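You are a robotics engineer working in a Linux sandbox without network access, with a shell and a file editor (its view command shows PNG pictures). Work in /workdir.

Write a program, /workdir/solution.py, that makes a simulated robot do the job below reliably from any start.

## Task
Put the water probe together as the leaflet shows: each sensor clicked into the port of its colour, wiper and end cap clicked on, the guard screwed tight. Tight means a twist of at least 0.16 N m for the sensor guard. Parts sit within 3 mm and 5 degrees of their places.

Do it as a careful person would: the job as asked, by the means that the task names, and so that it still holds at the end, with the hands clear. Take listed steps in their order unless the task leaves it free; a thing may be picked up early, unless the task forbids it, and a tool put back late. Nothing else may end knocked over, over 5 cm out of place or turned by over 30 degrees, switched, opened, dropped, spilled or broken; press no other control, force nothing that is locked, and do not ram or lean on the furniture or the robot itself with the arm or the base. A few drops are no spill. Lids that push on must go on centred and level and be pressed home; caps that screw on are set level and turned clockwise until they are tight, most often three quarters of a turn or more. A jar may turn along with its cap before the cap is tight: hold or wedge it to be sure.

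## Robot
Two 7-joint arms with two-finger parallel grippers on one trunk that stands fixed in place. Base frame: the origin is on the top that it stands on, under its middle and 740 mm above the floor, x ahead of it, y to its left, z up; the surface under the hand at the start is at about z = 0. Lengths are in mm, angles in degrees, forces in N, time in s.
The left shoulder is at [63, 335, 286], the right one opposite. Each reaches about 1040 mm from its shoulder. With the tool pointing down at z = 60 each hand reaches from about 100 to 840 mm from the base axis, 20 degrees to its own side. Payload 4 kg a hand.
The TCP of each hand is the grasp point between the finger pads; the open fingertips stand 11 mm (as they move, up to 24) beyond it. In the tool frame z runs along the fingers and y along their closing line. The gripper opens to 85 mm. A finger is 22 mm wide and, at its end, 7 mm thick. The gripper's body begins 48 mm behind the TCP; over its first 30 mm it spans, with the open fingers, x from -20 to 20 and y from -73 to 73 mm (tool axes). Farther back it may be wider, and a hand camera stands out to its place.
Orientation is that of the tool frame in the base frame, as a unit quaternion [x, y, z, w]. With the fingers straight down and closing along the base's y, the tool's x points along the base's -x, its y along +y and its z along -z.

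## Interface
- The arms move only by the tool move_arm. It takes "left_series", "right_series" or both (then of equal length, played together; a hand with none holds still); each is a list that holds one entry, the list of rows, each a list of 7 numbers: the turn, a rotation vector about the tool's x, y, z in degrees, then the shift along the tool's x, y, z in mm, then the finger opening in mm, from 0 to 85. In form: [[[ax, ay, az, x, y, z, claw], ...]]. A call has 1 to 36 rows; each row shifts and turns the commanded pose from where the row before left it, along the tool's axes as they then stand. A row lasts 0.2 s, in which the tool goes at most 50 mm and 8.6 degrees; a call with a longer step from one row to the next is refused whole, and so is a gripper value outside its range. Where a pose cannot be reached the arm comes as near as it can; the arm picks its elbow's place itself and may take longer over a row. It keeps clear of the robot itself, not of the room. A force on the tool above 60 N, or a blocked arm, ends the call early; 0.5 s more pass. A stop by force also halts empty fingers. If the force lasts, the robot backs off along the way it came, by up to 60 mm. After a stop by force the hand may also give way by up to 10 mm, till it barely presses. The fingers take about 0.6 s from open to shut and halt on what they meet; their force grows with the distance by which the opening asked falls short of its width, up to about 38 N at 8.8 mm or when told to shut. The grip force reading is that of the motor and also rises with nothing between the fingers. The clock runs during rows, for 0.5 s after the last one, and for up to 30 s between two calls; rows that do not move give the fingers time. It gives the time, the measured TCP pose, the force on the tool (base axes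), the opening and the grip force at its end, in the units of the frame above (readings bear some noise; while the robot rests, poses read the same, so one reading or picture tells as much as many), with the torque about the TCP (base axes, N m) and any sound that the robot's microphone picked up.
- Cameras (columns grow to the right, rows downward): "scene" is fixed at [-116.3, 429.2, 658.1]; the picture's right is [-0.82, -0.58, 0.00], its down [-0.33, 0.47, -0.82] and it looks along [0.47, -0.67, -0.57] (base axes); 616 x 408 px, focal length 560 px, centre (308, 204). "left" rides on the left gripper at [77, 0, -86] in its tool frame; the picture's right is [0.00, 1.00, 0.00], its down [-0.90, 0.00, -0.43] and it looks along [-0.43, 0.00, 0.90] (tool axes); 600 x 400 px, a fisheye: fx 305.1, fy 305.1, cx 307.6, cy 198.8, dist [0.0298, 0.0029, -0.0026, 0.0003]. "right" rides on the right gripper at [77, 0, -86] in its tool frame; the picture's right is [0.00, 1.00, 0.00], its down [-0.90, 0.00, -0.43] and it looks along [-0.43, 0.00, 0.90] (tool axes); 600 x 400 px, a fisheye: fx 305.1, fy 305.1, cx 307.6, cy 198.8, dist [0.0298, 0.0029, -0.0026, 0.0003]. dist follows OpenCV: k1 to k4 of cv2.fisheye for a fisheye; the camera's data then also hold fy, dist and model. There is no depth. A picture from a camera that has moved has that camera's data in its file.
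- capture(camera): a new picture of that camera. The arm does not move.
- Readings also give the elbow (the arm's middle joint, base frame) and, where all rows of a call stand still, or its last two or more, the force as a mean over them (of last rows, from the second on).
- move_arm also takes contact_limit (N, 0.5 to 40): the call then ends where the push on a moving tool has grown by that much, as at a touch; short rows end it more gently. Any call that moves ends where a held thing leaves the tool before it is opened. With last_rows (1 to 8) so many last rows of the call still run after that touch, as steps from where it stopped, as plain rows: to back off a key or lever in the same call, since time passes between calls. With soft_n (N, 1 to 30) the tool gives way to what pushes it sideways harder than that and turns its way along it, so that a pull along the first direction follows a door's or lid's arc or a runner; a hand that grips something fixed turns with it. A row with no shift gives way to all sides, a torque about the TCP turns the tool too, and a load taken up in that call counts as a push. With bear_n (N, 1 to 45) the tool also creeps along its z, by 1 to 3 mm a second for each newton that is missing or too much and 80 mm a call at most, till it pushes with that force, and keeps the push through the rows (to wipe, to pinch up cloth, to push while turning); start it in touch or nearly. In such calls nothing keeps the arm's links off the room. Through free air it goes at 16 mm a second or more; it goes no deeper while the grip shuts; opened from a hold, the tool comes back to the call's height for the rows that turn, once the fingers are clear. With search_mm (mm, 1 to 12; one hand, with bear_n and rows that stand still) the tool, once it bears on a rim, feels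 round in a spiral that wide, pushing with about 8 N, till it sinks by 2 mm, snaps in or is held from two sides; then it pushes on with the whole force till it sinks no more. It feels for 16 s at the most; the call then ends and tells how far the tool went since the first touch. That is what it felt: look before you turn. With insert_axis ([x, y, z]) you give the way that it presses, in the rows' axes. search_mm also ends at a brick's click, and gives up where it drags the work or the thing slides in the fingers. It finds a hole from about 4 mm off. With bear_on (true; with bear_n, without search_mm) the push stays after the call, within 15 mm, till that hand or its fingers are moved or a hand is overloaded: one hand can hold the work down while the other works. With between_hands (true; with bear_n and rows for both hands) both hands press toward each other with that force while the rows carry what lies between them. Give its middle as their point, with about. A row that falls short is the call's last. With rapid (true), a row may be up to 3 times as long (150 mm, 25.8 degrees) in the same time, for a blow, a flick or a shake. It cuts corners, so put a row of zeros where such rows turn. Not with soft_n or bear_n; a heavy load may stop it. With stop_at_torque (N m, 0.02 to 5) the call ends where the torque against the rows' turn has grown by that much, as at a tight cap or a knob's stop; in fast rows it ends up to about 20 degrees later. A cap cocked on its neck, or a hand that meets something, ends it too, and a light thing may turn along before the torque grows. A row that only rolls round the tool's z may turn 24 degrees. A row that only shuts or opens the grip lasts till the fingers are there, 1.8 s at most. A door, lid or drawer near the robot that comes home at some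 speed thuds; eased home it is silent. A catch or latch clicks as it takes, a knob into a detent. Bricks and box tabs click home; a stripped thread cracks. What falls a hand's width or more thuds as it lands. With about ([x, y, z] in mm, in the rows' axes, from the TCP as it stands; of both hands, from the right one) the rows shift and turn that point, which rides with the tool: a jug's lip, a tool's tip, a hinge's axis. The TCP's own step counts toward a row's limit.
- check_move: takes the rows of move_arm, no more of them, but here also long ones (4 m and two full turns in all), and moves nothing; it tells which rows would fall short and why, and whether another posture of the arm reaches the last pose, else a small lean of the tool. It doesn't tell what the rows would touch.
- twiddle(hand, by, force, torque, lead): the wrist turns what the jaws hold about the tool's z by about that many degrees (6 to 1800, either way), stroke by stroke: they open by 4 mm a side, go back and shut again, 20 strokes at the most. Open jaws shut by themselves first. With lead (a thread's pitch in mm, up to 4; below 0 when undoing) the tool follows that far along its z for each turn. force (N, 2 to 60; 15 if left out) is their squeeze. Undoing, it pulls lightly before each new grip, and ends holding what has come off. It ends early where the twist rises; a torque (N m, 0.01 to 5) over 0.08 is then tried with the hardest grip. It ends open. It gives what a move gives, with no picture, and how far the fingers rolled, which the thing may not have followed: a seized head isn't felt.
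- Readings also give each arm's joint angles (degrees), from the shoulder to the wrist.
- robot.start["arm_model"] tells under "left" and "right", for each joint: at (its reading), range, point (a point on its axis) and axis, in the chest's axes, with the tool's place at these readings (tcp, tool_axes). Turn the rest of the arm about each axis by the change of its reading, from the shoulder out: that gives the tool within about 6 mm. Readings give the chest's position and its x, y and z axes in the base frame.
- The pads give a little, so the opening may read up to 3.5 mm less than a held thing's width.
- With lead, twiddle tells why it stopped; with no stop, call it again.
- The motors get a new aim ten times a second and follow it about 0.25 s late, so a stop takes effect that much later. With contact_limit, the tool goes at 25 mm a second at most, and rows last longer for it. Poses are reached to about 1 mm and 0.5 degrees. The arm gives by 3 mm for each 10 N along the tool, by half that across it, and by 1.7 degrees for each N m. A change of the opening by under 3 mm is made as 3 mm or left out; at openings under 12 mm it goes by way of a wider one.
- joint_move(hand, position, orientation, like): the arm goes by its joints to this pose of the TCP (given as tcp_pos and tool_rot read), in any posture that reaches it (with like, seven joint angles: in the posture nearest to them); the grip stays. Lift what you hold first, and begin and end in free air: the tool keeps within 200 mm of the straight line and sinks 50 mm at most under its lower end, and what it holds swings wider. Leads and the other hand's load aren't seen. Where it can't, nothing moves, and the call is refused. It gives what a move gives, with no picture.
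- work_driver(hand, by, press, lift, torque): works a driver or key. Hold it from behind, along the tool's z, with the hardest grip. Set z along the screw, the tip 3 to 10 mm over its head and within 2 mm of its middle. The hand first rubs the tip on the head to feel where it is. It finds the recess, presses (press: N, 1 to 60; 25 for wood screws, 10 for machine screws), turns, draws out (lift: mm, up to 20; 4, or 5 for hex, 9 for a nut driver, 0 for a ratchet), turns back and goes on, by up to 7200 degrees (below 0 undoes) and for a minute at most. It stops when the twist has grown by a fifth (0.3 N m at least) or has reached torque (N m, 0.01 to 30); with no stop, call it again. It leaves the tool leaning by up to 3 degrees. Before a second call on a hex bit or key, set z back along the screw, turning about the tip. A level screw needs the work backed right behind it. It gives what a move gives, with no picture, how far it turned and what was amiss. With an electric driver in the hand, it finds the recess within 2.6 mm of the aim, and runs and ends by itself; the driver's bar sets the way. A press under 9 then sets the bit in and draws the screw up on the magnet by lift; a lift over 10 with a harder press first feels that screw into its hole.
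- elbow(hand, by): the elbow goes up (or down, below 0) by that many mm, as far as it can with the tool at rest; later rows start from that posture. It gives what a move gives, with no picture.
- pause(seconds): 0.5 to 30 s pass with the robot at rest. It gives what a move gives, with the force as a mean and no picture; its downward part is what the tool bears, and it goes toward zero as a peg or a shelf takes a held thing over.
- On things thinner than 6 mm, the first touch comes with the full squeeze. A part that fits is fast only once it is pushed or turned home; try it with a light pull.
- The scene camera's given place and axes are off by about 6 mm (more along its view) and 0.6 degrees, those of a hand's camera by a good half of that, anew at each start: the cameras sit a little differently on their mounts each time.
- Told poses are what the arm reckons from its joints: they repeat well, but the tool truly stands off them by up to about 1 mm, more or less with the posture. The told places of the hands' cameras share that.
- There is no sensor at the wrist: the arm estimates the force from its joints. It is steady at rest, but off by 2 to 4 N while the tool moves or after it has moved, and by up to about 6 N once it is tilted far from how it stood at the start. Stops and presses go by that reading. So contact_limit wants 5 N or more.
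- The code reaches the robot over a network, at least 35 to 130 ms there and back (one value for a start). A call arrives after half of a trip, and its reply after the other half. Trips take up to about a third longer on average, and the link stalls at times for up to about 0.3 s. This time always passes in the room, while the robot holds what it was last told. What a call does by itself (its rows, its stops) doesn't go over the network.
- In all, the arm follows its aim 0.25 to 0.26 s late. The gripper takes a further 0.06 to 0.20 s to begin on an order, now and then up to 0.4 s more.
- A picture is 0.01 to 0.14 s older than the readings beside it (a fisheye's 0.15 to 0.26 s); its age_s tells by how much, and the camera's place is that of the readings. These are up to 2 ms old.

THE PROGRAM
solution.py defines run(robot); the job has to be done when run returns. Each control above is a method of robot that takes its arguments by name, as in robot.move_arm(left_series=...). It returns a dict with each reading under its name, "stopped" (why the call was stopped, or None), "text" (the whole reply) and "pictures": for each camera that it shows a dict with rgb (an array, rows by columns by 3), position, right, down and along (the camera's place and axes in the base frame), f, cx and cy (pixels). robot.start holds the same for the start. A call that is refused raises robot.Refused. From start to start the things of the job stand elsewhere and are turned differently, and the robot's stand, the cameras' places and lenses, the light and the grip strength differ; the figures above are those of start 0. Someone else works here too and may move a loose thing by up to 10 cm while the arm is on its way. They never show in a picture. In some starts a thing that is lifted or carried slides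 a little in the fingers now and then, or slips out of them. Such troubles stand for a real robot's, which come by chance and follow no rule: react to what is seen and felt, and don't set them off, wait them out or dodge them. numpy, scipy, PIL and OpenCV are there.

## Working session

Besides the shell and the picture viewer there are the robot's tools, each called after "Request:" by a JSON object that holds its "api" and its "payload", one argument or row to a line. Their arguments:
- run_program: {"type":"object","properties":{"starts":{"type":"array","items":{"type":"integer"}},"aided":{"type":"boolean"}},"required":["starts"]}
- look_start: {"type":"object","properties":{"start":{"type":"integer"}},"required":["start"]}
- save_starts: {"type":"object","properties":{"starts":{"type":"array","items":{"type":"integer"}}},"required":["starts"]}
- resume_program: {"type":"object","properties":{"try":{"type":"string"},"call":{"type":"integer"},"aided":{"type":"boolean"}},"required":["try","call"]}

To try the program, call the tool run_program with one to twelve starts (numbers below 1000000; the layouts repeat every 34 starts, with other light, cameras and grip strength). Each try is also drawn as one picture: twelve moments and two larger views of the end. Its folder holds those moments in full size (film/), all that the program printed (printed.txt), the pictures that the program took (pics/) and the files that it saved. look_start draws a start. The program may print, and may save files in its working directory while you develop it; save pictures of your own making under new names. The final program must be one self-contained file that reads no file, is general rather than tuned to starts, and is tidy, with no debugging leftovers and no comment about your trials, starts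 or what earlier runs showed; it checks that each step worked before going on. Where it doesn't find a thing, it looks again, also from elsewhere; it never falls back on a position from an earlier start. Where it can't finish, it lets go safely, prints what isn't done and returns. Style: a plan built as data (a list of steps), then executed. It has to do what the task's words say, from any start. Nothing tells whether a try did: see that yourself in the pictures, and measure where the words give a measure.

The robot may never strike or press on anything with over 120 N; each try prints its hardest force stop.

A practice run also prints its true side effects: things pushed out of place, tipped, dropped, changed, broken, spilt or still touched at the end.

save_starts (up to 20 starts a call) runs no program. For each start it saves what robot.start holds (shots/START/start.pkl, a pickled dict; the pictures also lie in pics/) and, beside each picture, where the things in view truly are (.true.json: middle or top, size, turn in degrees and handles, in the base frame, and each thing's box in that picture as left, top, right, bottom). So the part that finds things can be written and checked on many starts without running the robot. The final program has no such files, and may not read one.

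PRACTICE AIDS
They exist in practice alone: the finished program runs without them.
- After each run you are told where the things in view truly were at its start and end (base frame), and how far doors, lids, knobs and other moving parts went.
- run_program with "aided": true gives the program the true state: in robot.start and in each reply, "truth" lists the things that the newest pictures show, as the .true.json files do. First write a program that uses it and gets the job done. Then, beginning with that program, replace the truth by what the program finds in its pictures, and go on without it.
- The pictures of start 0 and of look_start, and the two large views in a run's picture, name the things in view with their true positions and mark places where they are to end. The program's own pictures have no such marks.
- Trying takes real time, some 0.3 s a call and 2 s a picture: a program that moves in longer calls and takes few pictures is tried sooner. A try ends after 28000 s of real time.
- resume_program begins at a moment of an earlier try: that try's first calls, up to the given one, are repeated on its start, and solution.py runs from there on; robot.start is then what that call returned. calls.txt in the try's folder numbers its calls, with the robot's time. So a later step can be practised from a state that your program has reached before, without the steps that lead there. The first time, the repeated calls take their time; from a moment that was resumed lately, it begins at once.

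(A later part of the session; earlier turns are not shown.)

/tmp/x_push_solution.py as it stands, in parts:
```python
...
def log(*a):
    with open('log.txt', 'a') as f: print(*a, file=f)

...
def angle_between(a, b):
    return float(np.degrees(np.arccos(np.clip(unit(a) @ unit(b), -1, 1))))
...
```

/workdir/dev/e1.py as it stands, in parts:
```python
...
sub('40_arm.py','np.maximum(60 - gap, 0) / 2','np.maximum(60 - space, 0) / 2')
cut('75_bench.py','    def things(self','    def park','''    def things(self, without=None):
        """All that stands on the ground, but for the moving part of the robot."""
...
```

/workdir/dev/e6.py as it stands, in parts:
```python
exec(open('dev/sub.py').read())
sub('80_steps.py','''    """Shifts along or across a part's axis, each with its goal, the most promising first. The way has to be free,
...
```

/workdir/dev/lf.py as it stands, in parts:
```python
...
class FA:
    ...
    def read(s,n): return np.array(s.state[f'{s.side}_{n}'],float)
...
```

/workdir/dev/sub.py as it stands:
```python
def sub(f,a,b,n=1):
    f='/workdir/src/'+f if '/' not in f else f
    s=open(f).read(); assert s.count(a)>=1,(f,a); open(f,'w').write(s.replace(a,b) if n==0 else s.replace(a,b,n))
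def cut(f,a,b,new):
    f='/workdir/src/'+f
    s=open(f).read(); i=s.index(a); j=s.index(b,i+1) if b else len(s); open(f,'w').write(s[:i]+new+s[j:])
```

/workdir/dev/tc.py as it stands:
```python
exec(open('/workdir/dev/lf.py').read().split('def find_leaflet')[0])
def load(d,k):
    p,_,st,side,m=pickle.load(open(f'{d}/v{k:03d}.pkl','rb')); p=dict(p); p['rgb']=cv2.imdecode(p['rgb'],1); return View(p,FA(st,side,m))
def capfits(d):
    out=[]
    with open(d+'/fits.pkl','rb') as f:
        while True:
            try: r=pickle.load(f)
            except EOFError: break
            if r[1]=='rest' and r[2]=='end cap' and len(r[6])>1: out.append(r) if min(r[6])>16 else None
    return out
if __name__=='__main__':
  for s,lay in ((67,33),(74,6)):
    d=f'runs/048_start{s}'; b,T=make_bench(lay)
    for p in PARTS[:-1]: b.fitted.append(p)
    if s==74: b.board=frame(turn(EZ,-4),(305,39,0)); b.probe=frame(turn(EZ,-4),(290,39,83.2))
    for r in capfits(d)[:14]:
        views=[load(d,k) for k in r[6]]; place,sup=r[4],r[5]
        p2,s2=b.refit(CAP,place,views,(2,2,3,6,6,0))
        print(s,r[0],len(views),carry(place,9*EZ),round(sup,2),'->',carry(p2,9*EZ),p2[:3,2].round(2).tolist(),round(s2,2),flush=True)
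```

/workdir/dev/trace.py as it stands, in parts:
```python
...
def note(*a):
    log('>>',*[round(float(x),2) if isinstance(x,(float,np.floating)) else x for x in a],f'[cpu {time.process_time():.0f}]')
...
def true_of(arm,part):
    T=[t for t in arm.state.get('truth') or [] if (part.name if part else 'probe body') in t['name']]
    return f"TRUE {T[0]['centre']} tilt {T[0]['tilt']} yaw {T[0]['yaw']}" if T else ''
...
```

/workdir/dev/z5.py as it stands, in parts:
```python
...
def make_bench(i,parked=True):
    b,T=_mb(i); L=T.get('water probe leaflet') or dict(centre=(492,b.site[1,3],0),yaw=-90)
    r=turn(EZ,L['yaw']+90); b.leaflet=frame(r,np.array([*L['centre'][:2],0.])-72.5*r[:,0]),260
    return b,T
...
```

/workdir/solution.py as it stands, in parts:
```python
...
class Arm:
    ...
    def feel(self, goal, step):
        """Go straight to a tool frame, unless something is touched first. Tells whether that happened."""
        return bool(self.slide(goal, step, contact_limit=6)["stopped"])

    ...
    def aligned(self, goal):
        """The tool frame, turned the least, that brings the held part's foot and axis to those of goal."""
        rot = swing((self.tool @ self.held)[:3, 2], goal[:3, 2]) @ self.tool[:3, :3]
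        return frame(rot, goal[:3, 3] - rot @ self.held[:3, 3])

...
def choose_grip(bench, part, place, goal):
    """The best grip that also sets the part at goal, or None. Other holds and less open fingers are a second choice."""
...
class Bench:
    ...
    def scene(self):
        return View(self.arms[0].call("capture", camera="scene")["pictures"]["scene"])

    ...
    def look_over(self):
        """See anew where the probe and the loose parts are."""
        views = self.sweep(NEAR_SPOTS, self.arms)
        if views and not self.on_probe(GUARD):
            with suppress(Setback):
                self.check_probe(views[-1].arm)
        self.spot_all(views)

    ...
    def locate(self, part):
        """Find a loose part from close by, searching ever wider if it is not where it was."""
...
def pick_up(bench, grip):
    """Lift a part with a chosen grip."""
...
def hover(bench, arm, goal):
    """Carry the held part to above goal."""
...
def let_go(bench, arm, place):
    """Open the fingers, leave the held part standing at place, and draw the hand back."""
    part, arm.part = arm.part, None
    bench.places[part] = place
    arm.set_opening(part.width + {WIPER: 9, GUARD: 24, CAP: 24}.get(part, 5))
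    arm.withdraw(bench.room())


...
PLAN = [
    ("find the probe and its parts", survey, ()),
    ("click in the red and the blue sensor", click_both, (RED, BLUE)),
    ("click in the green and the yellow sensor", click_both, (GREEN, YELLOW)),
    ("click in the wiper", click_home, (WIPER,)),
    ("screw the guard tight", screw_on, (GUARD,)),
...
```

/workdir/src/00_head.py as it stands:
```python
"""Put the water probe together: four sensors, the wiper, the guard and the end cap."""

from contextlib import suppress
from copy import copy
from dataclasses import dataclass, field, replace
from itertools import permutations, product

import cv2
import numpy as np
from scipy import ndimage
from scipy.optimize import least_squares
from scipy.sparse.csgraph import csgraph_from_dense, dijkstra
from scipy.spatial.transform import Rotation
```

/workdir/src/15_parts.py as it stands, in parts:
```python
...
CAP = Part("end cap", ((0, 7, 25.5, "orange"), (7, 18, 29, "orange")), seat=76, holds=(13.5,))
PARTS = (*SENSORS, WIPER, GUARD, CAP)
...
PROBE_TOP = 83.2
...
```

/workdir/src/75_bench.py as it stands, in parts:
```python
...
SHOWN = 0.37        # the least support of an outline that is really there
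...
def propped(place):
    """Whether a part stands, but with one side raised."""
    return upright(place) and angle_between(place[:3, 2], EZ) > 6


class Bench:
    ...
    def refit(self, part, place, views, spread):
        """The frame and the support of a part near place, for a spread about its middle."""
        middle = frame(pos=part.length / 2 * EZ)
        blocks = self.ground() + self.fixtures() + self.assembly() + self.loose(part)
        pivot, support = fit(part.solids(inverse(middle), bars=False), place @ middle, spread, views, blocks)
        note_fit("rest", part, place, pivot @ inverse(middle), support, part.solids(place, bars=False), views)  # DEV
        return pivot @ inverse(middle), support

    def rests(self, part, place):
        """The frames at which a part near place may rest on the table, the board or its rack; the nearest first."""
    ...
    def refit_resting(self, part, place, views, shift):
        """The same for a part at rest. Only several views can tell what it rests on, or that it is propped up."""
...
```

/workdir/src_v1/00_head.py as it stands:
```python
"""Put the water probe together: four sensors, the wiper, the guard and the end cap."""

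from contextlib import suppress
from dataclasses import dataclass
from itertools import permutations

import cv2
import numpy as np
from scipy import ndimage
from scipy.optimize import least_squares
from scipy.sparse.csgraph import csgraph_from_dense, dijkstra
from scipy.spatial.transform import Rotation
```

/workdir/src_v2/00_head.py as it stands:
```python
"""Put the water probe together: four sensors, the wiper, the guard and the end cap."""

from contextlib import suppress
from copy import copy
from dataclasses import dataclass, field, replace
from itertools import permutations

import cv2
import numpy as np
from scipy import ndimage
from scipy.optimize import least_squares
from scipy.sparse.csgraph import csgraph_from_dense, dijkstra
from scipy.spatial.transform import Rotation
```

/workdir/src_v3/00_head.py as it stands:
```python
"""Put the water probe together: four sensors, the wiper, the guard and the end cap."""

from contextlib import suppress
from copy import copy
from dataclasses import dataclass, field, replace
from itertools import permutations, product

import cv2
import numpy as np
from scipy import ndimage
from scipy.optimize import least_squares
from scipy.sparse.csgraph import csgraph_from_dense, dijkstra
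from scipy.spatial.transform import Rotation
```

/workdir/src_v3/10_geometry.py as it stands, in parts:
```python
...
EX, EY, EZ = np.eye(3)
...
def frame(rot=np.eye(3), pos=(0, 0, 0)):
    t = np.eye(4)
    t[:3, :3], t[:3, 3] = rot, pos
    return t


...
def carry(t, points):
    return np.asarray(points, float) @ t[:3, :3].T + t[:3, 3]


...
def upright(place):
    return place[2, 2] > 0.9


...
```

```bash
cd /workdir && cat > /tmp/e.py <<'E'
exec(open('dev/sub.py').read())
sub('75_bench.py','upright(place) and angle_between(place[:3, 2], EZ) > 6','upright(place) and place[2, 2] < np.cos(np.radians(6))')
E
python /tmp/e.py; cat > dev/tc2.py <<'E'
exec(open('/workdir/dev/tc.py').read().split("if __name__")[0])
for s in eval(sys.argv[1]):
    d=f'runs/048_start{s}'; b,T=make_bench(s%34)
    L=open(d+'/log.txt').read()
    R=[]
    with open(d+'/fits.pkl','rb') as f:
        while True:
            try: R.append(pickle.load(f))
            except EOFError: break
    for r in R:
        if r[1]=='probe' and r[5]>SHOWN: b.probe=r[4]; b.board=frame(r[4][:3,:3],carry(r[4],(15,0,-PROBE_TOP)))
        if r[1]=='rest' and r[2]=='end cap' and len(r[6])>1 and r[5]>0.3 and min(r[6])>0:
            b.fitted=list(PARTS[:-1]) if min(r[6])>18 else []
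            views=[load(d,k) for k in r[6]]
            p1,s1=b.refit(CAP,b.rests(CAP,r[4])[0],views,(4,4,.2,.3,.3,0))
            p2,s2=b.refit(CAP,p1,views,(2,2,3,6,6,0))
            p3,s3=b.refit_resting(CAP,r[4],views,4)
            print(s,r[0],len(views),carry(p1,9*EZ),round(s1,2),'->',carry(p2,9*EZ),round(angle_between(p2[:3,2],EZ)),round(s2,2),'PROPPED' if propped(p3) else '',flush=True)
E
export OMP_NUM_THREADS=1; (timeout 550 python dev/tc2.py "(56,68,69,71,72,73)" > /tmp/a.txt 2>&1 &) ; timeout 550 python dev/tc2.py "(75,76,77,78,67)" > /tmp/b.txt 2>&1; sleep 5; cat /tmp/a.txt /tmp/b.txt | cut -c1-110 | head -90
```

```text
Traceback (most recent call last):
  File "/workdir/dev/tc2.py", line 14, in <module>
    views=[load(d,k) for k in r[6]]
           ~~~~^^^^^
  File "<string>", line 3, in load
  File "/workdir/src/50_view.py", line 47, in __init__
    self.mask_hand(float(np.clip(arm.read("gripper_width"), 0, 85)))
    ~~~~~~~~~~~~~~^^^^^^^^^^^^^^^^^^^^^^^^^^^^^^^^^^^^^^^^^^^^^^^^^^
  File "/workdir/src/50_view.py", line 50, in mask_hand
    camera, h, t = CAMERA @ self.arm.mount, opening / 2, fingertip(opening)
                   ~~~~~~~^~~~~~~~~~~~~~~~
ValueError: matmul: Input operand 1 does not have enough dimensions (has 0, gufunc core with signature (n?,k),
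Traceback (most recent call last):
  File "/workdir/dev/tc2.py", line 14, in <module>
    views=[load(d,k) for k in r[6]]
           ~~~~^^^^^
  File "<string>", line 3, in load
  File "/workdir/src/50_view.py", line 47, in __init__
    self.mask_hand(float(np.clip(arm.read("gripper_width"), 0, 85)))
    ~~~~~~~~~~~~~~^^^^^^^^^^^^^^^^^^^^^^^^^^^^^^^^^^^^^^^^^^^^^^^^^^
  File "/workdir/src/50_view.py", line 50, in mask_hand
    camera, h, t = CAMERA @ self.arm.mount, opening / 2, fingertip(opening)
                   ~~~~~~~^~~~~~~~~~~~~~~~
ValueError: matmul: Input operand 1 does not have enough dimensions (has 0, gufunc core with signature (n?,k),
```

```bash
cd /workdir && sed -i 's/FA(st,side,m))/FA(st,side,np.eye(4) if m is None else m))/' dev/tc.py && sed -i 's/and min(r\[6\])>0:/and min(r[6])>16:/' dev/tc2.py
export OMP_NUM_THREADS=1; (timeout 550 python dev/tc2.py "(56,68,69,71,72,73)" > /tmp/a.txt 2>&1 &) ; timeout 550 python dev/tc2.py "(75,76,77,78,67)" > /tmp/b.txt 2>&1; sleep 5; cat /tmp/a.txt /tmp/b.txt | cut -c1-110 | head -90
```

```text
56 93 2 [343.1  65.   16.9] 0.59 -> [343.1  65.   15. ] 1 0.67 
56 98 4 [348.6  94.4  17. ] 0.68 -> [348.3  94.4  17.7] 3 0.69 
56 99 2 [348.   93.4  16.9] 0.65 -> [348.   93.5  15.7] 1 0.7 
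68 102 2 [ 332.  -282.6   16.8] 0.62 -> [ 332.1 -282.5   15.4] 0 0.68 
69 91 2 [342.2 101.3  16.8] 0.58 -> [342.3 101.4  15.7] 3 0.61 
71 84 4 [ 377.1 -205.6   17. ] 0.66 -> [ 377.3 -205.4   16.2] 5 0.67 
71 109 2 [ 376.1 -206.2   17. ] 0.67 -> [ 376.2 -206.1   16.4] 1 0.68 
72 85 4 [ 366.1 -157.7   17. ] 0.69 -> [ 366.3 -157.6   16.2] 3 0.7 
72 110 2 [ 361.3 -160.    16.8] 0.64 -> [ 361.2 -160.    15.8] 0 0.67 
73 49 4 [357.3  60.5  17.1] 0.69 -> [357.1  60.7  17.9] 3 0.69 
73 133 2 [355.2  58.4  17. ] 0.68 -> [355.2  58.5  16. ] 2 0.72 
75 91 2 [356.1  75.9  16.9] 0.5 -> [357.2  76.   13.3] 3 0.71 
76 89 4 [364.3 100.   17. ] 0.67 -> [364.2 100.1  16.5] 3 0.68 
76 132 2 [335.9  89.3  16.8] 0.59 -> [336.1  89.4  14.5] 3 0.73 
76 133 2 [336.1  89.3  16.9] 0.68 -> [336.2  89.4  15.9] 1 0.7 
77 83 2 [325.4 235.6  17. ] 0.66 -> [325.3 235.6  17.3] 2 0.67 
78 95 2 [ 323.9 -258.6   17. ] 0.64 -> [ 323.8 -258.6   16.4] 1 0.66 
67 76 4 [360.1  72.1  17.1] 0.63 -> [359.5  72.3  19.4] 1 0.68 
67 106 2 [359.8  71.1  17. ] 0.69 -> [359.7  71.2  16.3] 2 0.71 
67 111 4 [393.3  90.3   9. ] 0.4 -> [391.8  90.6  13.6] 17 0.61 PROPPED
67 112 2 [392.3  91.9   9. ] 0.38 -> [391.7  91.9  14.4] 19 0.66 PROPPED
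67 113 2 [392.  102.1   9. ] 0.37 -> [391.2 101.7  15.9] 18 0.67 PROPPED
67 114 2 [392.  102.1   9. ] 0.37 -> [391.2 101.7  15.9] 18 0.67 PROPPED
67 115 2 [392.4 102.    9. ] 0.39 -> [391.9 101.8  14.5] 18 0.64 PROPPED
67 116 2 [392.2 125.    9. ] 0.39 -> [391.6 124.7  14.6] 17 0.64 PROPPED
67 117 2 [392.1 148.5   9. ] 0.43 -> [393.2 148.4  13. ] 19 0.68 PROPPED
67 118 2 [391.9 156.9   9. ] 0.43 -> [393.  156.8  12.7] 18 0.66 PROPPED
67 120 4 [392.7 166.4   9.1] 0.43 -> [391.2 164.5  17.1] 16 0.65 PROPPED
67 121 2 [392.7 165.    9. ] 0.42 -> [393.8 165.   12.2] 17 0.59 PROPPED
67 122 2 [392.5 153.5   9. ] 0.42 -> [393.4 153.5  12. ] 18 0.58 PROPPED
67 123 2 [393.  129.    9.1] 0.4 -> [392.4 128.6  13.4] 14 0.55 PROPPED
67 124 2 [392.6 103.7   9. ] 0.4 -> [392.2 103.4  13.4] 18 0.65 PROPPED
67 125 2 [392.9 127.4   9. ] 0.4 -> [392.5 127.3  14.6] 18 0.68 PROPPED
67 127 4 [396.1 104.9   9. ] 0.4 -> [392.6 104.3  17.8] 16 0.66 PROPPED
67 128 2 [394.9 103.9   9. ] 0.44 -> [394.6 103.7  12.5] 16 0.62 PROPPED
67 129 2 [394.4 128.    9. ] 0.42 -> [394.2 127.8  13.1] 16 0.68 PROPPED
67 130 2 [395.1 151.    9. ] 0.47 -> [396.2 150.9  11.7] 16 0.66 PROPPED
67 131 2 [395.  126.1   9. ] 0.41 -> [394.5 125.9  13.4] 16 0.67 PROPPED
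67 132 2 [395.4 149.5   9. ] 0.47 -> [396.4 149.5  12.5] 17 0.69 PROPPED
67 134 4 [398.  125.1   9. ] 0.47 -> [395.8 124.8  12.6] 14 0.59 PROPPED
67 135 2 [396.2 126.4   9. ] 0.45 -> [395.5 126.   10.7] 14 0.67 PROPPED
67 136 2 [395.5 137.3   9. ] 0.4 -> [394.8 136.9  14.3] 16 0.69 PROPPED
67 137 2 [395.6 112.2   9. ] 0.41 -> [395.1 111.9  13.8] 16 0.65 PROPPED
67 138 2 [396.  122.8   9. ] 0.42 -> [395.6 122.6  13.1] 16 0.66 PROPPED
67 139 2 [397.2 111.2   9. ] 0.38 -> [396.4 111.1  12. ] 16 0.65 PROPPED
67 141 4 [398.5 127.4   9. ] 0.48 -> [397.7 127.9   8.3] 12 0.66 PROPPED
67 142 2 [396.2 121.8   9. ] 0.4 -> [395.4 121.9  13.1] 16 0.65 PROPPED
67 143 2 [395.1 145.5   9. ] 0.46 -> [396.1 145.5  12.1] 16 0.66 PROPPED
67 144 2 [396.7 134.9   9. ] 0.41 -> [396.1 134.6  13.2] 15 0.67 PROPPED
67 145 2 [395.7 144.7   9. ] 0.47 -> [396.6 144.6  12.1] 16 0.68 PROPPED
67 146 2 [396.4 120.7   9. ] 0.37 -> [395.6 120.5  11.4] 16 0.65 PROPPED
67 148 4 [396.6 145.3   9.2] 0.42 -> [395.3 143.9  16. ] 9 0.61 PROPPED
67 149 2 [395.4 143.1   9. ] 0.48 -> [396.4 143.1  11.9] 16 0.66 PROPPED
67 150 2 [396.8 130.6   9. ] 0.42 -> [396.2 130.4  14.3] 15 0.65 PROPPED
67 151 2 [395.9 141.3   9. ] 0.43 -> [396.9 141.2  11.6] 16 0.63 PROPPED
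67 152 2 [396.  152.3   9. ] 0.43 -> [397.2 152.3  11.9] 16 0.62 PROPPED
67 153 2 [396.4 126.9   9. ] 0.38 -> [395.4 126.9  13.3] 16 0.61 PROPPED
67 155 4 [398.  115.5   9. ] 0.47 -> [395.9 115.2  13.5] 15 0.62 PROPPED
67 156 2 [395.6 115.2   9. ] 0.44 -> [395.3 114.9  13.3] 15 0.64 PROPPED
67 157 2 [397.1 127.4   9. ] 0.4 -> [396.5 127.1  12.5] 16 0.67 PROPPED
67 158 2 [396.6 115.7   9. ] 0.41 -> [396.  115.5  13.1] 16 0.68 PROPPED
67 159 2 [396.5 126.7   9. ] 0.4 -> [395.9 126.5  13.7] 15 0.65 PROPPED
67 160 2 [396.9 115.3   9. ] 0.39 -> [396.1 115.2  13.7] 16 0.68 PROPPED
```

```bash
cd /workdir && grep -n "end cap" runs/048_start75/log.txt | cut -c1-200; grep -n "end cap" runs/048_start75/printed.txt | cut -c1-300; grep -n "end cap" runs/048_start76/log.txt | cut -c1-200 | head -20
```

```text
61:>> fit1 rest end cap s=0.67 c[357.5  77.4  16.9] tilt 0.0 head 6.5 foot moved [ 0.7 -0.8 -0.1]  v[13, 6, 11, 14]
513:>> STEP click on the end cap [cpu 92]
522:>> fit91 rest end cap s=0.50 c[356.1  75.9  16.9] tilt 0.0 head 56.0 foot moved [-1.4 -1.6 -0.1]  v[72, 73]
532:>> fit93 rest end cap s=0.74 c[356.8  75.4  17. ] tilt 0.0 head 24.6 foot moved [ 0.8 -0.5 -0. ]  v[75]
535:>> fit94 rest end cap s=0.74 c[357.2  75.3  17. ] tilt 0.0 head 29.7 foot moved [ 0.3 -0.  -0. ]  v[76]
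543:>> fit95 held end cap s=0.73 c[274.7 132.  195.1] tilt 0.4 head -115.5 foot moved [ 0.6  0.7 -0.6]  v[77]
544:>> fit96 held end cap s=0.75 c[275.  130.9 193.3] tilt 0.6 head -113.9 foot moved [ 0.9 -0.3 -2.4]  v[77]
547:>> fit97 held end cap s=0.72 c[274.2 130.9 187.5] tilt 0.8 head -74.7 foot moved [ 0.7  0.6 -0.4]  v[78]
6:Done: click on the end cap.
60:>> fit1 rest end cap s=0.68 c[362.8  99.6  16.9] tilt 0.0 head -34.9 foot moved [ 0.8 -1.6 -0.1]  v[6, 14, 12, 11]
460:>> fit89 rest end cap s=0.67 c[364.3 100.   17. ] tilt 0.0 head -19.4 foot moved [ 1.6 -0.2 -0. ]  v[69, 68, 67, 66]
645:>> STEP click on the end cap [cpu 120]
655:>> fit131 rest end cap s=0.05 c[368.9 103.5  17. ] tilt 0.0 head -125.2 foot moved [ 4.6  3.5 -0. ]  v[93, 94]
656:>> fit132 rest end cap s=0.59 c[336.   89.3  16.8] tilt 0.0 head 28.6 foot moved [-0.3  0.5 -0.2]  v[93, 94]
664:>> fit133 rest end cap s=0.68 c[336.1  89.3  16.9] tilt 0.0 head 47.0 foot moved [ 0.2 -0.  -0.1]  v[95, 96]
673:>> fit135 rest end cap s=0.72 c[336.6  89.2  17. ] tilt 0.0 head 143.7 foot moved [ 0.5 -0.1 -0. ]  v[98]
676:>> fit136 rest end cap s=0.69 c[336.3  88.8  17. ] tilt 0.1 head 136.4 foot moved [-0.2 -0.4 -0. ]  v[99]
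683:>> fit137 held end cap s=0.72 c[271.5 233.2 195.7] tilt 0.3 head 173.5 foot moved [ 0.  -0.8 -0.3]  v[100]
684:>> fit138 held end cap s=0.72 c[270.7 233.2 194.6] tilt 1.2 head 172.2 foot moved [-0.6 -0.8 -1.4]  v[100]
687:>> fit139 held end cap s=0.69 c[272.2 233.1 186.9] tilt 0.9 head 158.9 foot moved [ 0.2 -0.5 -0.3]  v[101]
```

```bash
cd /workdir && cat > dev/x_edge.py <<'E'

def lay_cap(bench):
    y = round(bench.probe[1, 3] / 10) * 10
    spots = {230: [(106, -70)], 130: [(105, 20)], 30: [(108, -20)], -170: [(104, 60)], 180: [(-108, -100)]}.get(y, [(105, 80)])
    x, dy = spots[0]
    bench.locate(CAP)
    c = carry(bench.board, (x, dy, 9.5))
    c[0] = min(c[0], carry(bench.leaflet[0], (0, c[1] - bench.leaflet[0][1, 3], 0))[0] - 31)
    goal = frame(pos=c)
    grip = choose_grip(bench, CAP, bench.places[CAP], goal)
    if not grip:
        print("NO GRIP to lay the cap"); return
    pick_up(bench, grip); hover(bench, grip.arm, goal); grip.arm.feel(grip.arm.aligned(goal), 4); let_go(bench, grip.arm, goal)
    bench.scene(); print("LAID", c, true_of(bench.arms[0], CAP)); note("LAID", true_of(bench.arms[0], CAP))
    bench.places.pop(CAP); bench.origin = None
    bench.look_over()
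PLAN.insert(1, ("lay the cap", lay_cap, ()))
E
cat src/00_head.py dev/trace.py src/[1-9]*.py dev/x_edge.py > solution.py; python -m pyflakes solution.py
```

```text
python3.13: No module named pyflakes
```

Request:
{"api": "run_program", "payload": {
  "starts": [33,6,3,17],
  "aided": true
}}

```text
start 33: the program ran to its end; ended at 966 s after 457 calls; force stops 0; side effects: none; picture: runs/049_start33/film.png
truly, at the start (base frame, mm): blue sensor middle [212.0, 280.0, 40.0], turned -90.0 degrees; red sensor middle [212.0, 190.0, 43.0], turned -90.0 degrees; yellow sensor middle [212.0, 235.0, 44.0], turned -90.0 degrees; green sensor middle [212.0, 325.0, 44.0], turned -90.0 degrees; wiper middle [295.0, 290.0, 16.0], turned 69.0 degrees; sensor guard middle [181.0, 48.0, 36.0], turned -180.0 degrees; end cap middle [360.0, 73.0, 17.0], turned -148.0 degrees; water probe leaflet middle [491.0, 106.0, 143.0], turned -91.0 degrees; probe body middle [272.0, 130.0, 46.0], turned -90.0 degrees; grey work board middle [287.0, 130.0, 11.0], turned -90.0 degrees
truly, at the end (base frame, mm): blue sensor middle [284.0, 143.0, 101.0], turned -14.0 degrees; red sensor middle [284.0, 118.0, 104.0], turned -104.0 degrees; yellow sensor middle [259.0, 142.0, 105.0], turned -60.0 degrees; green sensor middle [259.0, 117.0, 105.0], turned 106.0 degrees; wiper middle [272.0, 130.0, 113.0], turned 42.0 degrees; sensor guard middle [272.0, 130.0, 118.0], turned -112.0 degrees; end cap middle [272.0, 130.0, 168.0], turned 125.0 degrees
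Done: find the probe and its parts.
LAID [388.7 151.    9.5] TRUE [392.0, 151.0, 16.0] tilt 16 yaw -132.0
Done: lay the cap.
Done: click in the red and the blue sensor.
Done: click in the green and the yellow sensor.
Done: click in the wiper.
Done: screw the guard tight.
Done: click on the end cap.
Done: take the hands clear.
The probe is put together.

start 6: the program ran to its end; ended at 1479 s after 638 calls; force stops 0; side effects: none; picture: runs/049_start6/film.png
truly, at the start (base frame, mm): blue sensor middle [212.0, 180.0, 40.0], turned -90.0 degrees; red sensor middle [212.0, 90.0, 43.0], turned -90.0 degrees; yellow sensor middle [212.0, 135.0, 44.0], turned -90.0 degrees; green sensor middle [212.0, 225.0, 44.0], turned -90.0 degrees; wiper middle [310.0, 158.0, 16.0], turned 109.0 degrees; sensor guard middle [206.0, -54.0, 37.0], turned 171.0 degrees; end cap middle [365.0, 74.0, 17.0], turned 110.0 degrees; water probe leaflet middle [498.0, 54.0, 143.0], turned -90.0 degrees; probe body middle [272.0, 30.0, 46.0], turned -90.0 degrees; grey work board middle [287.0, 30.0, 11.0], turned -90.0 degrees
truly, at the end (base frame, mm): blue sensor middle [286.0, 36.0, 101.0], turned -103.0 degrees; red sensor middle [280.0, 11.0, 104.0], turned -132.0 degrees; green sensor middle [256.0, 16.0, 105.0], turned -121.0 degrees; wiper middle [271.0, 26.0, 113.0], turned 48.0 degrees; sensor guard middle [271.0, 26.0, 118.0], turned 75.0 degrees; end cap middle [271.0, 26.0, 168.0], turned 72.0 degrees
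Done: find the probe and its parts.
LAID [394.7   9.9   9.5] TRUE [398.0, 10.0, 14.0] tilt 14 yaw 94.0
Done: lay the cap.
Done: click in the red and the blue sensor.
Setback, trying to click in the green and the yellow sensor: the right arm was stopped: stopped (right hand): the held thing left the tool; the commanded pose is now the measured one.
Setback, trying to click in the green and the yellow sensor: there is no way to grip the green sensor.
Done: click in the green and the yellow sensor.
Done: click in the wiper.
Done: screw the guard tight.
Done: click on the end cap.
Done: take the hands clear.
The probe is put together.

start 3: the program ran to its end; ended at 852 s after 418 calls; force stops 0; side effects: none; picture: runs/049_start3/film.png
truly, at the start (base frame, mm): blue sensor middle [212.0, -20.0, 40.0], turned -90.0 degrees; red sensor middle [212.0, -110.0, 43.0], turned -90.0 degrees; yellow sensor middle [212.0, -65.0, 44.0], turned -90.0 degrees; green sensor middle [212.0, 25.0, 44.0], turned -90.0 degrees; wiper middle [182.0, 79.0, 12.0], turned 143.0 degrees; sensor guard middle [230.0, -321.0, 37.0], turned 151.0 degrees; end cap middle [376.0, -205.0, 17.0], turned -86.0 degrees; water probe leaflet middle [499.0, -164.0, 143.0], turned -91.0 degrees; probe body middle [272.0, -170.0, 46.0], turned -90.0 degrees; grey work board middle [287.0, -170.0, 11.0], turned -90.0 degrees
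truly, at the end (base frame, mm): blue sensor middle [284.0, -158.0, 101.0], turned -91.0 degrees; red sensor middle [284.0, -183.0, 104.0], turned -74.0 degrees; yellow sensor middle [259.0, -158.0, 105.0], turned -106.0 degrees; green sensor middle [259.0, -183.0, 105.0], turned -106.0 degrees; wiper middle [271.0, -170.0, 113.0], turned 121.0 degrees; sensor guard middle [271.0, -170.0, 118.0], turned 112.0 degrees; end cap middle [271.0, -170.0, 168.0], turned -159.0 degrees
Done: find the probe and its parts.
LAID [ 390.6 -110.     9.5] TRUE [396.0, -109.0, 15.0] tilt 15 yaw -56.0
Done: lay the cap.
Done: click in the red and the blue sensor.
Done: click in the green and the yellow sensor.
Done: click in the wiper.
Done: screw the guard tight.
Done: click on the end cap.
Done: take the hands clear.
The probe is put together.

start 17: the program ran to its end; ended at 832 s after 406 calls; force stops 0; side effects: none; picture: runs/049_start17/film.png
truly, at the start (base frame, mm): blue sensor middle [212.0, 380.0, 40.0], turned -90.0 degrees; red sensor middle [212.0, 290.0, 43.0], turned -90.0 degrees; yellow sensor middle [212.0, 335.0, 44.0], turned -90.0 degrees; green sensor middle [212.0, 425.0, 44.0], turned -90.0 degrees; wiper middle [295.0, 390.0, 16.0], turned 127.0 degrees; sensor guard middle [206.0, 48.0, 37.0], turned 180.0 degrees; end cap middle [323.0, 61.0, 17.0], turned 46.0 degrees; water probe leaflet middle [486.0, 222.0, 143.0], turned -87.0 degrees; probe body middle [272.0, 230.0, 46.0], turned -90.0 degrees; grey work board middle [287.0, 230.0, 11.0], turned -90.0 degrees
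truly, at the end (base frame, mm): blue sensor middle [283.0, 242.0, 101.0], turned -16.0 degrees; red sensor middle [282.0, 217.0, 104.0], turned -91.0 degrees; yellow sensor middle [258.0, 243.0, 105.0], turned -136.0 degrees; green sensor middle [257.0, 218.0, 105.0], turned 134.0 degrees; wiper middle [270.0, 230.0, 113.0], turned 50.0 degrees; sensor guard middle [270.0, 230.0, 118.0], turned -137.0 degrees; end cap middle [270.0, 230.0, 168.0], turned 103.0 degrees
Done: find the probe and its parts.
LAID [386.6 159.9   9.5] TRUE [384.0, 159.0, 17.0] tilt 0 yaw 76.0
Done: lay the cap.
Done: click in the red and the blue sensor.
Done: click in the green and the yellow sensor.
Done: click in the wiper.
Done: screw the guard tight.
Done: click on the end cap.
Done: take the hands clear.
The probe is put together.
```

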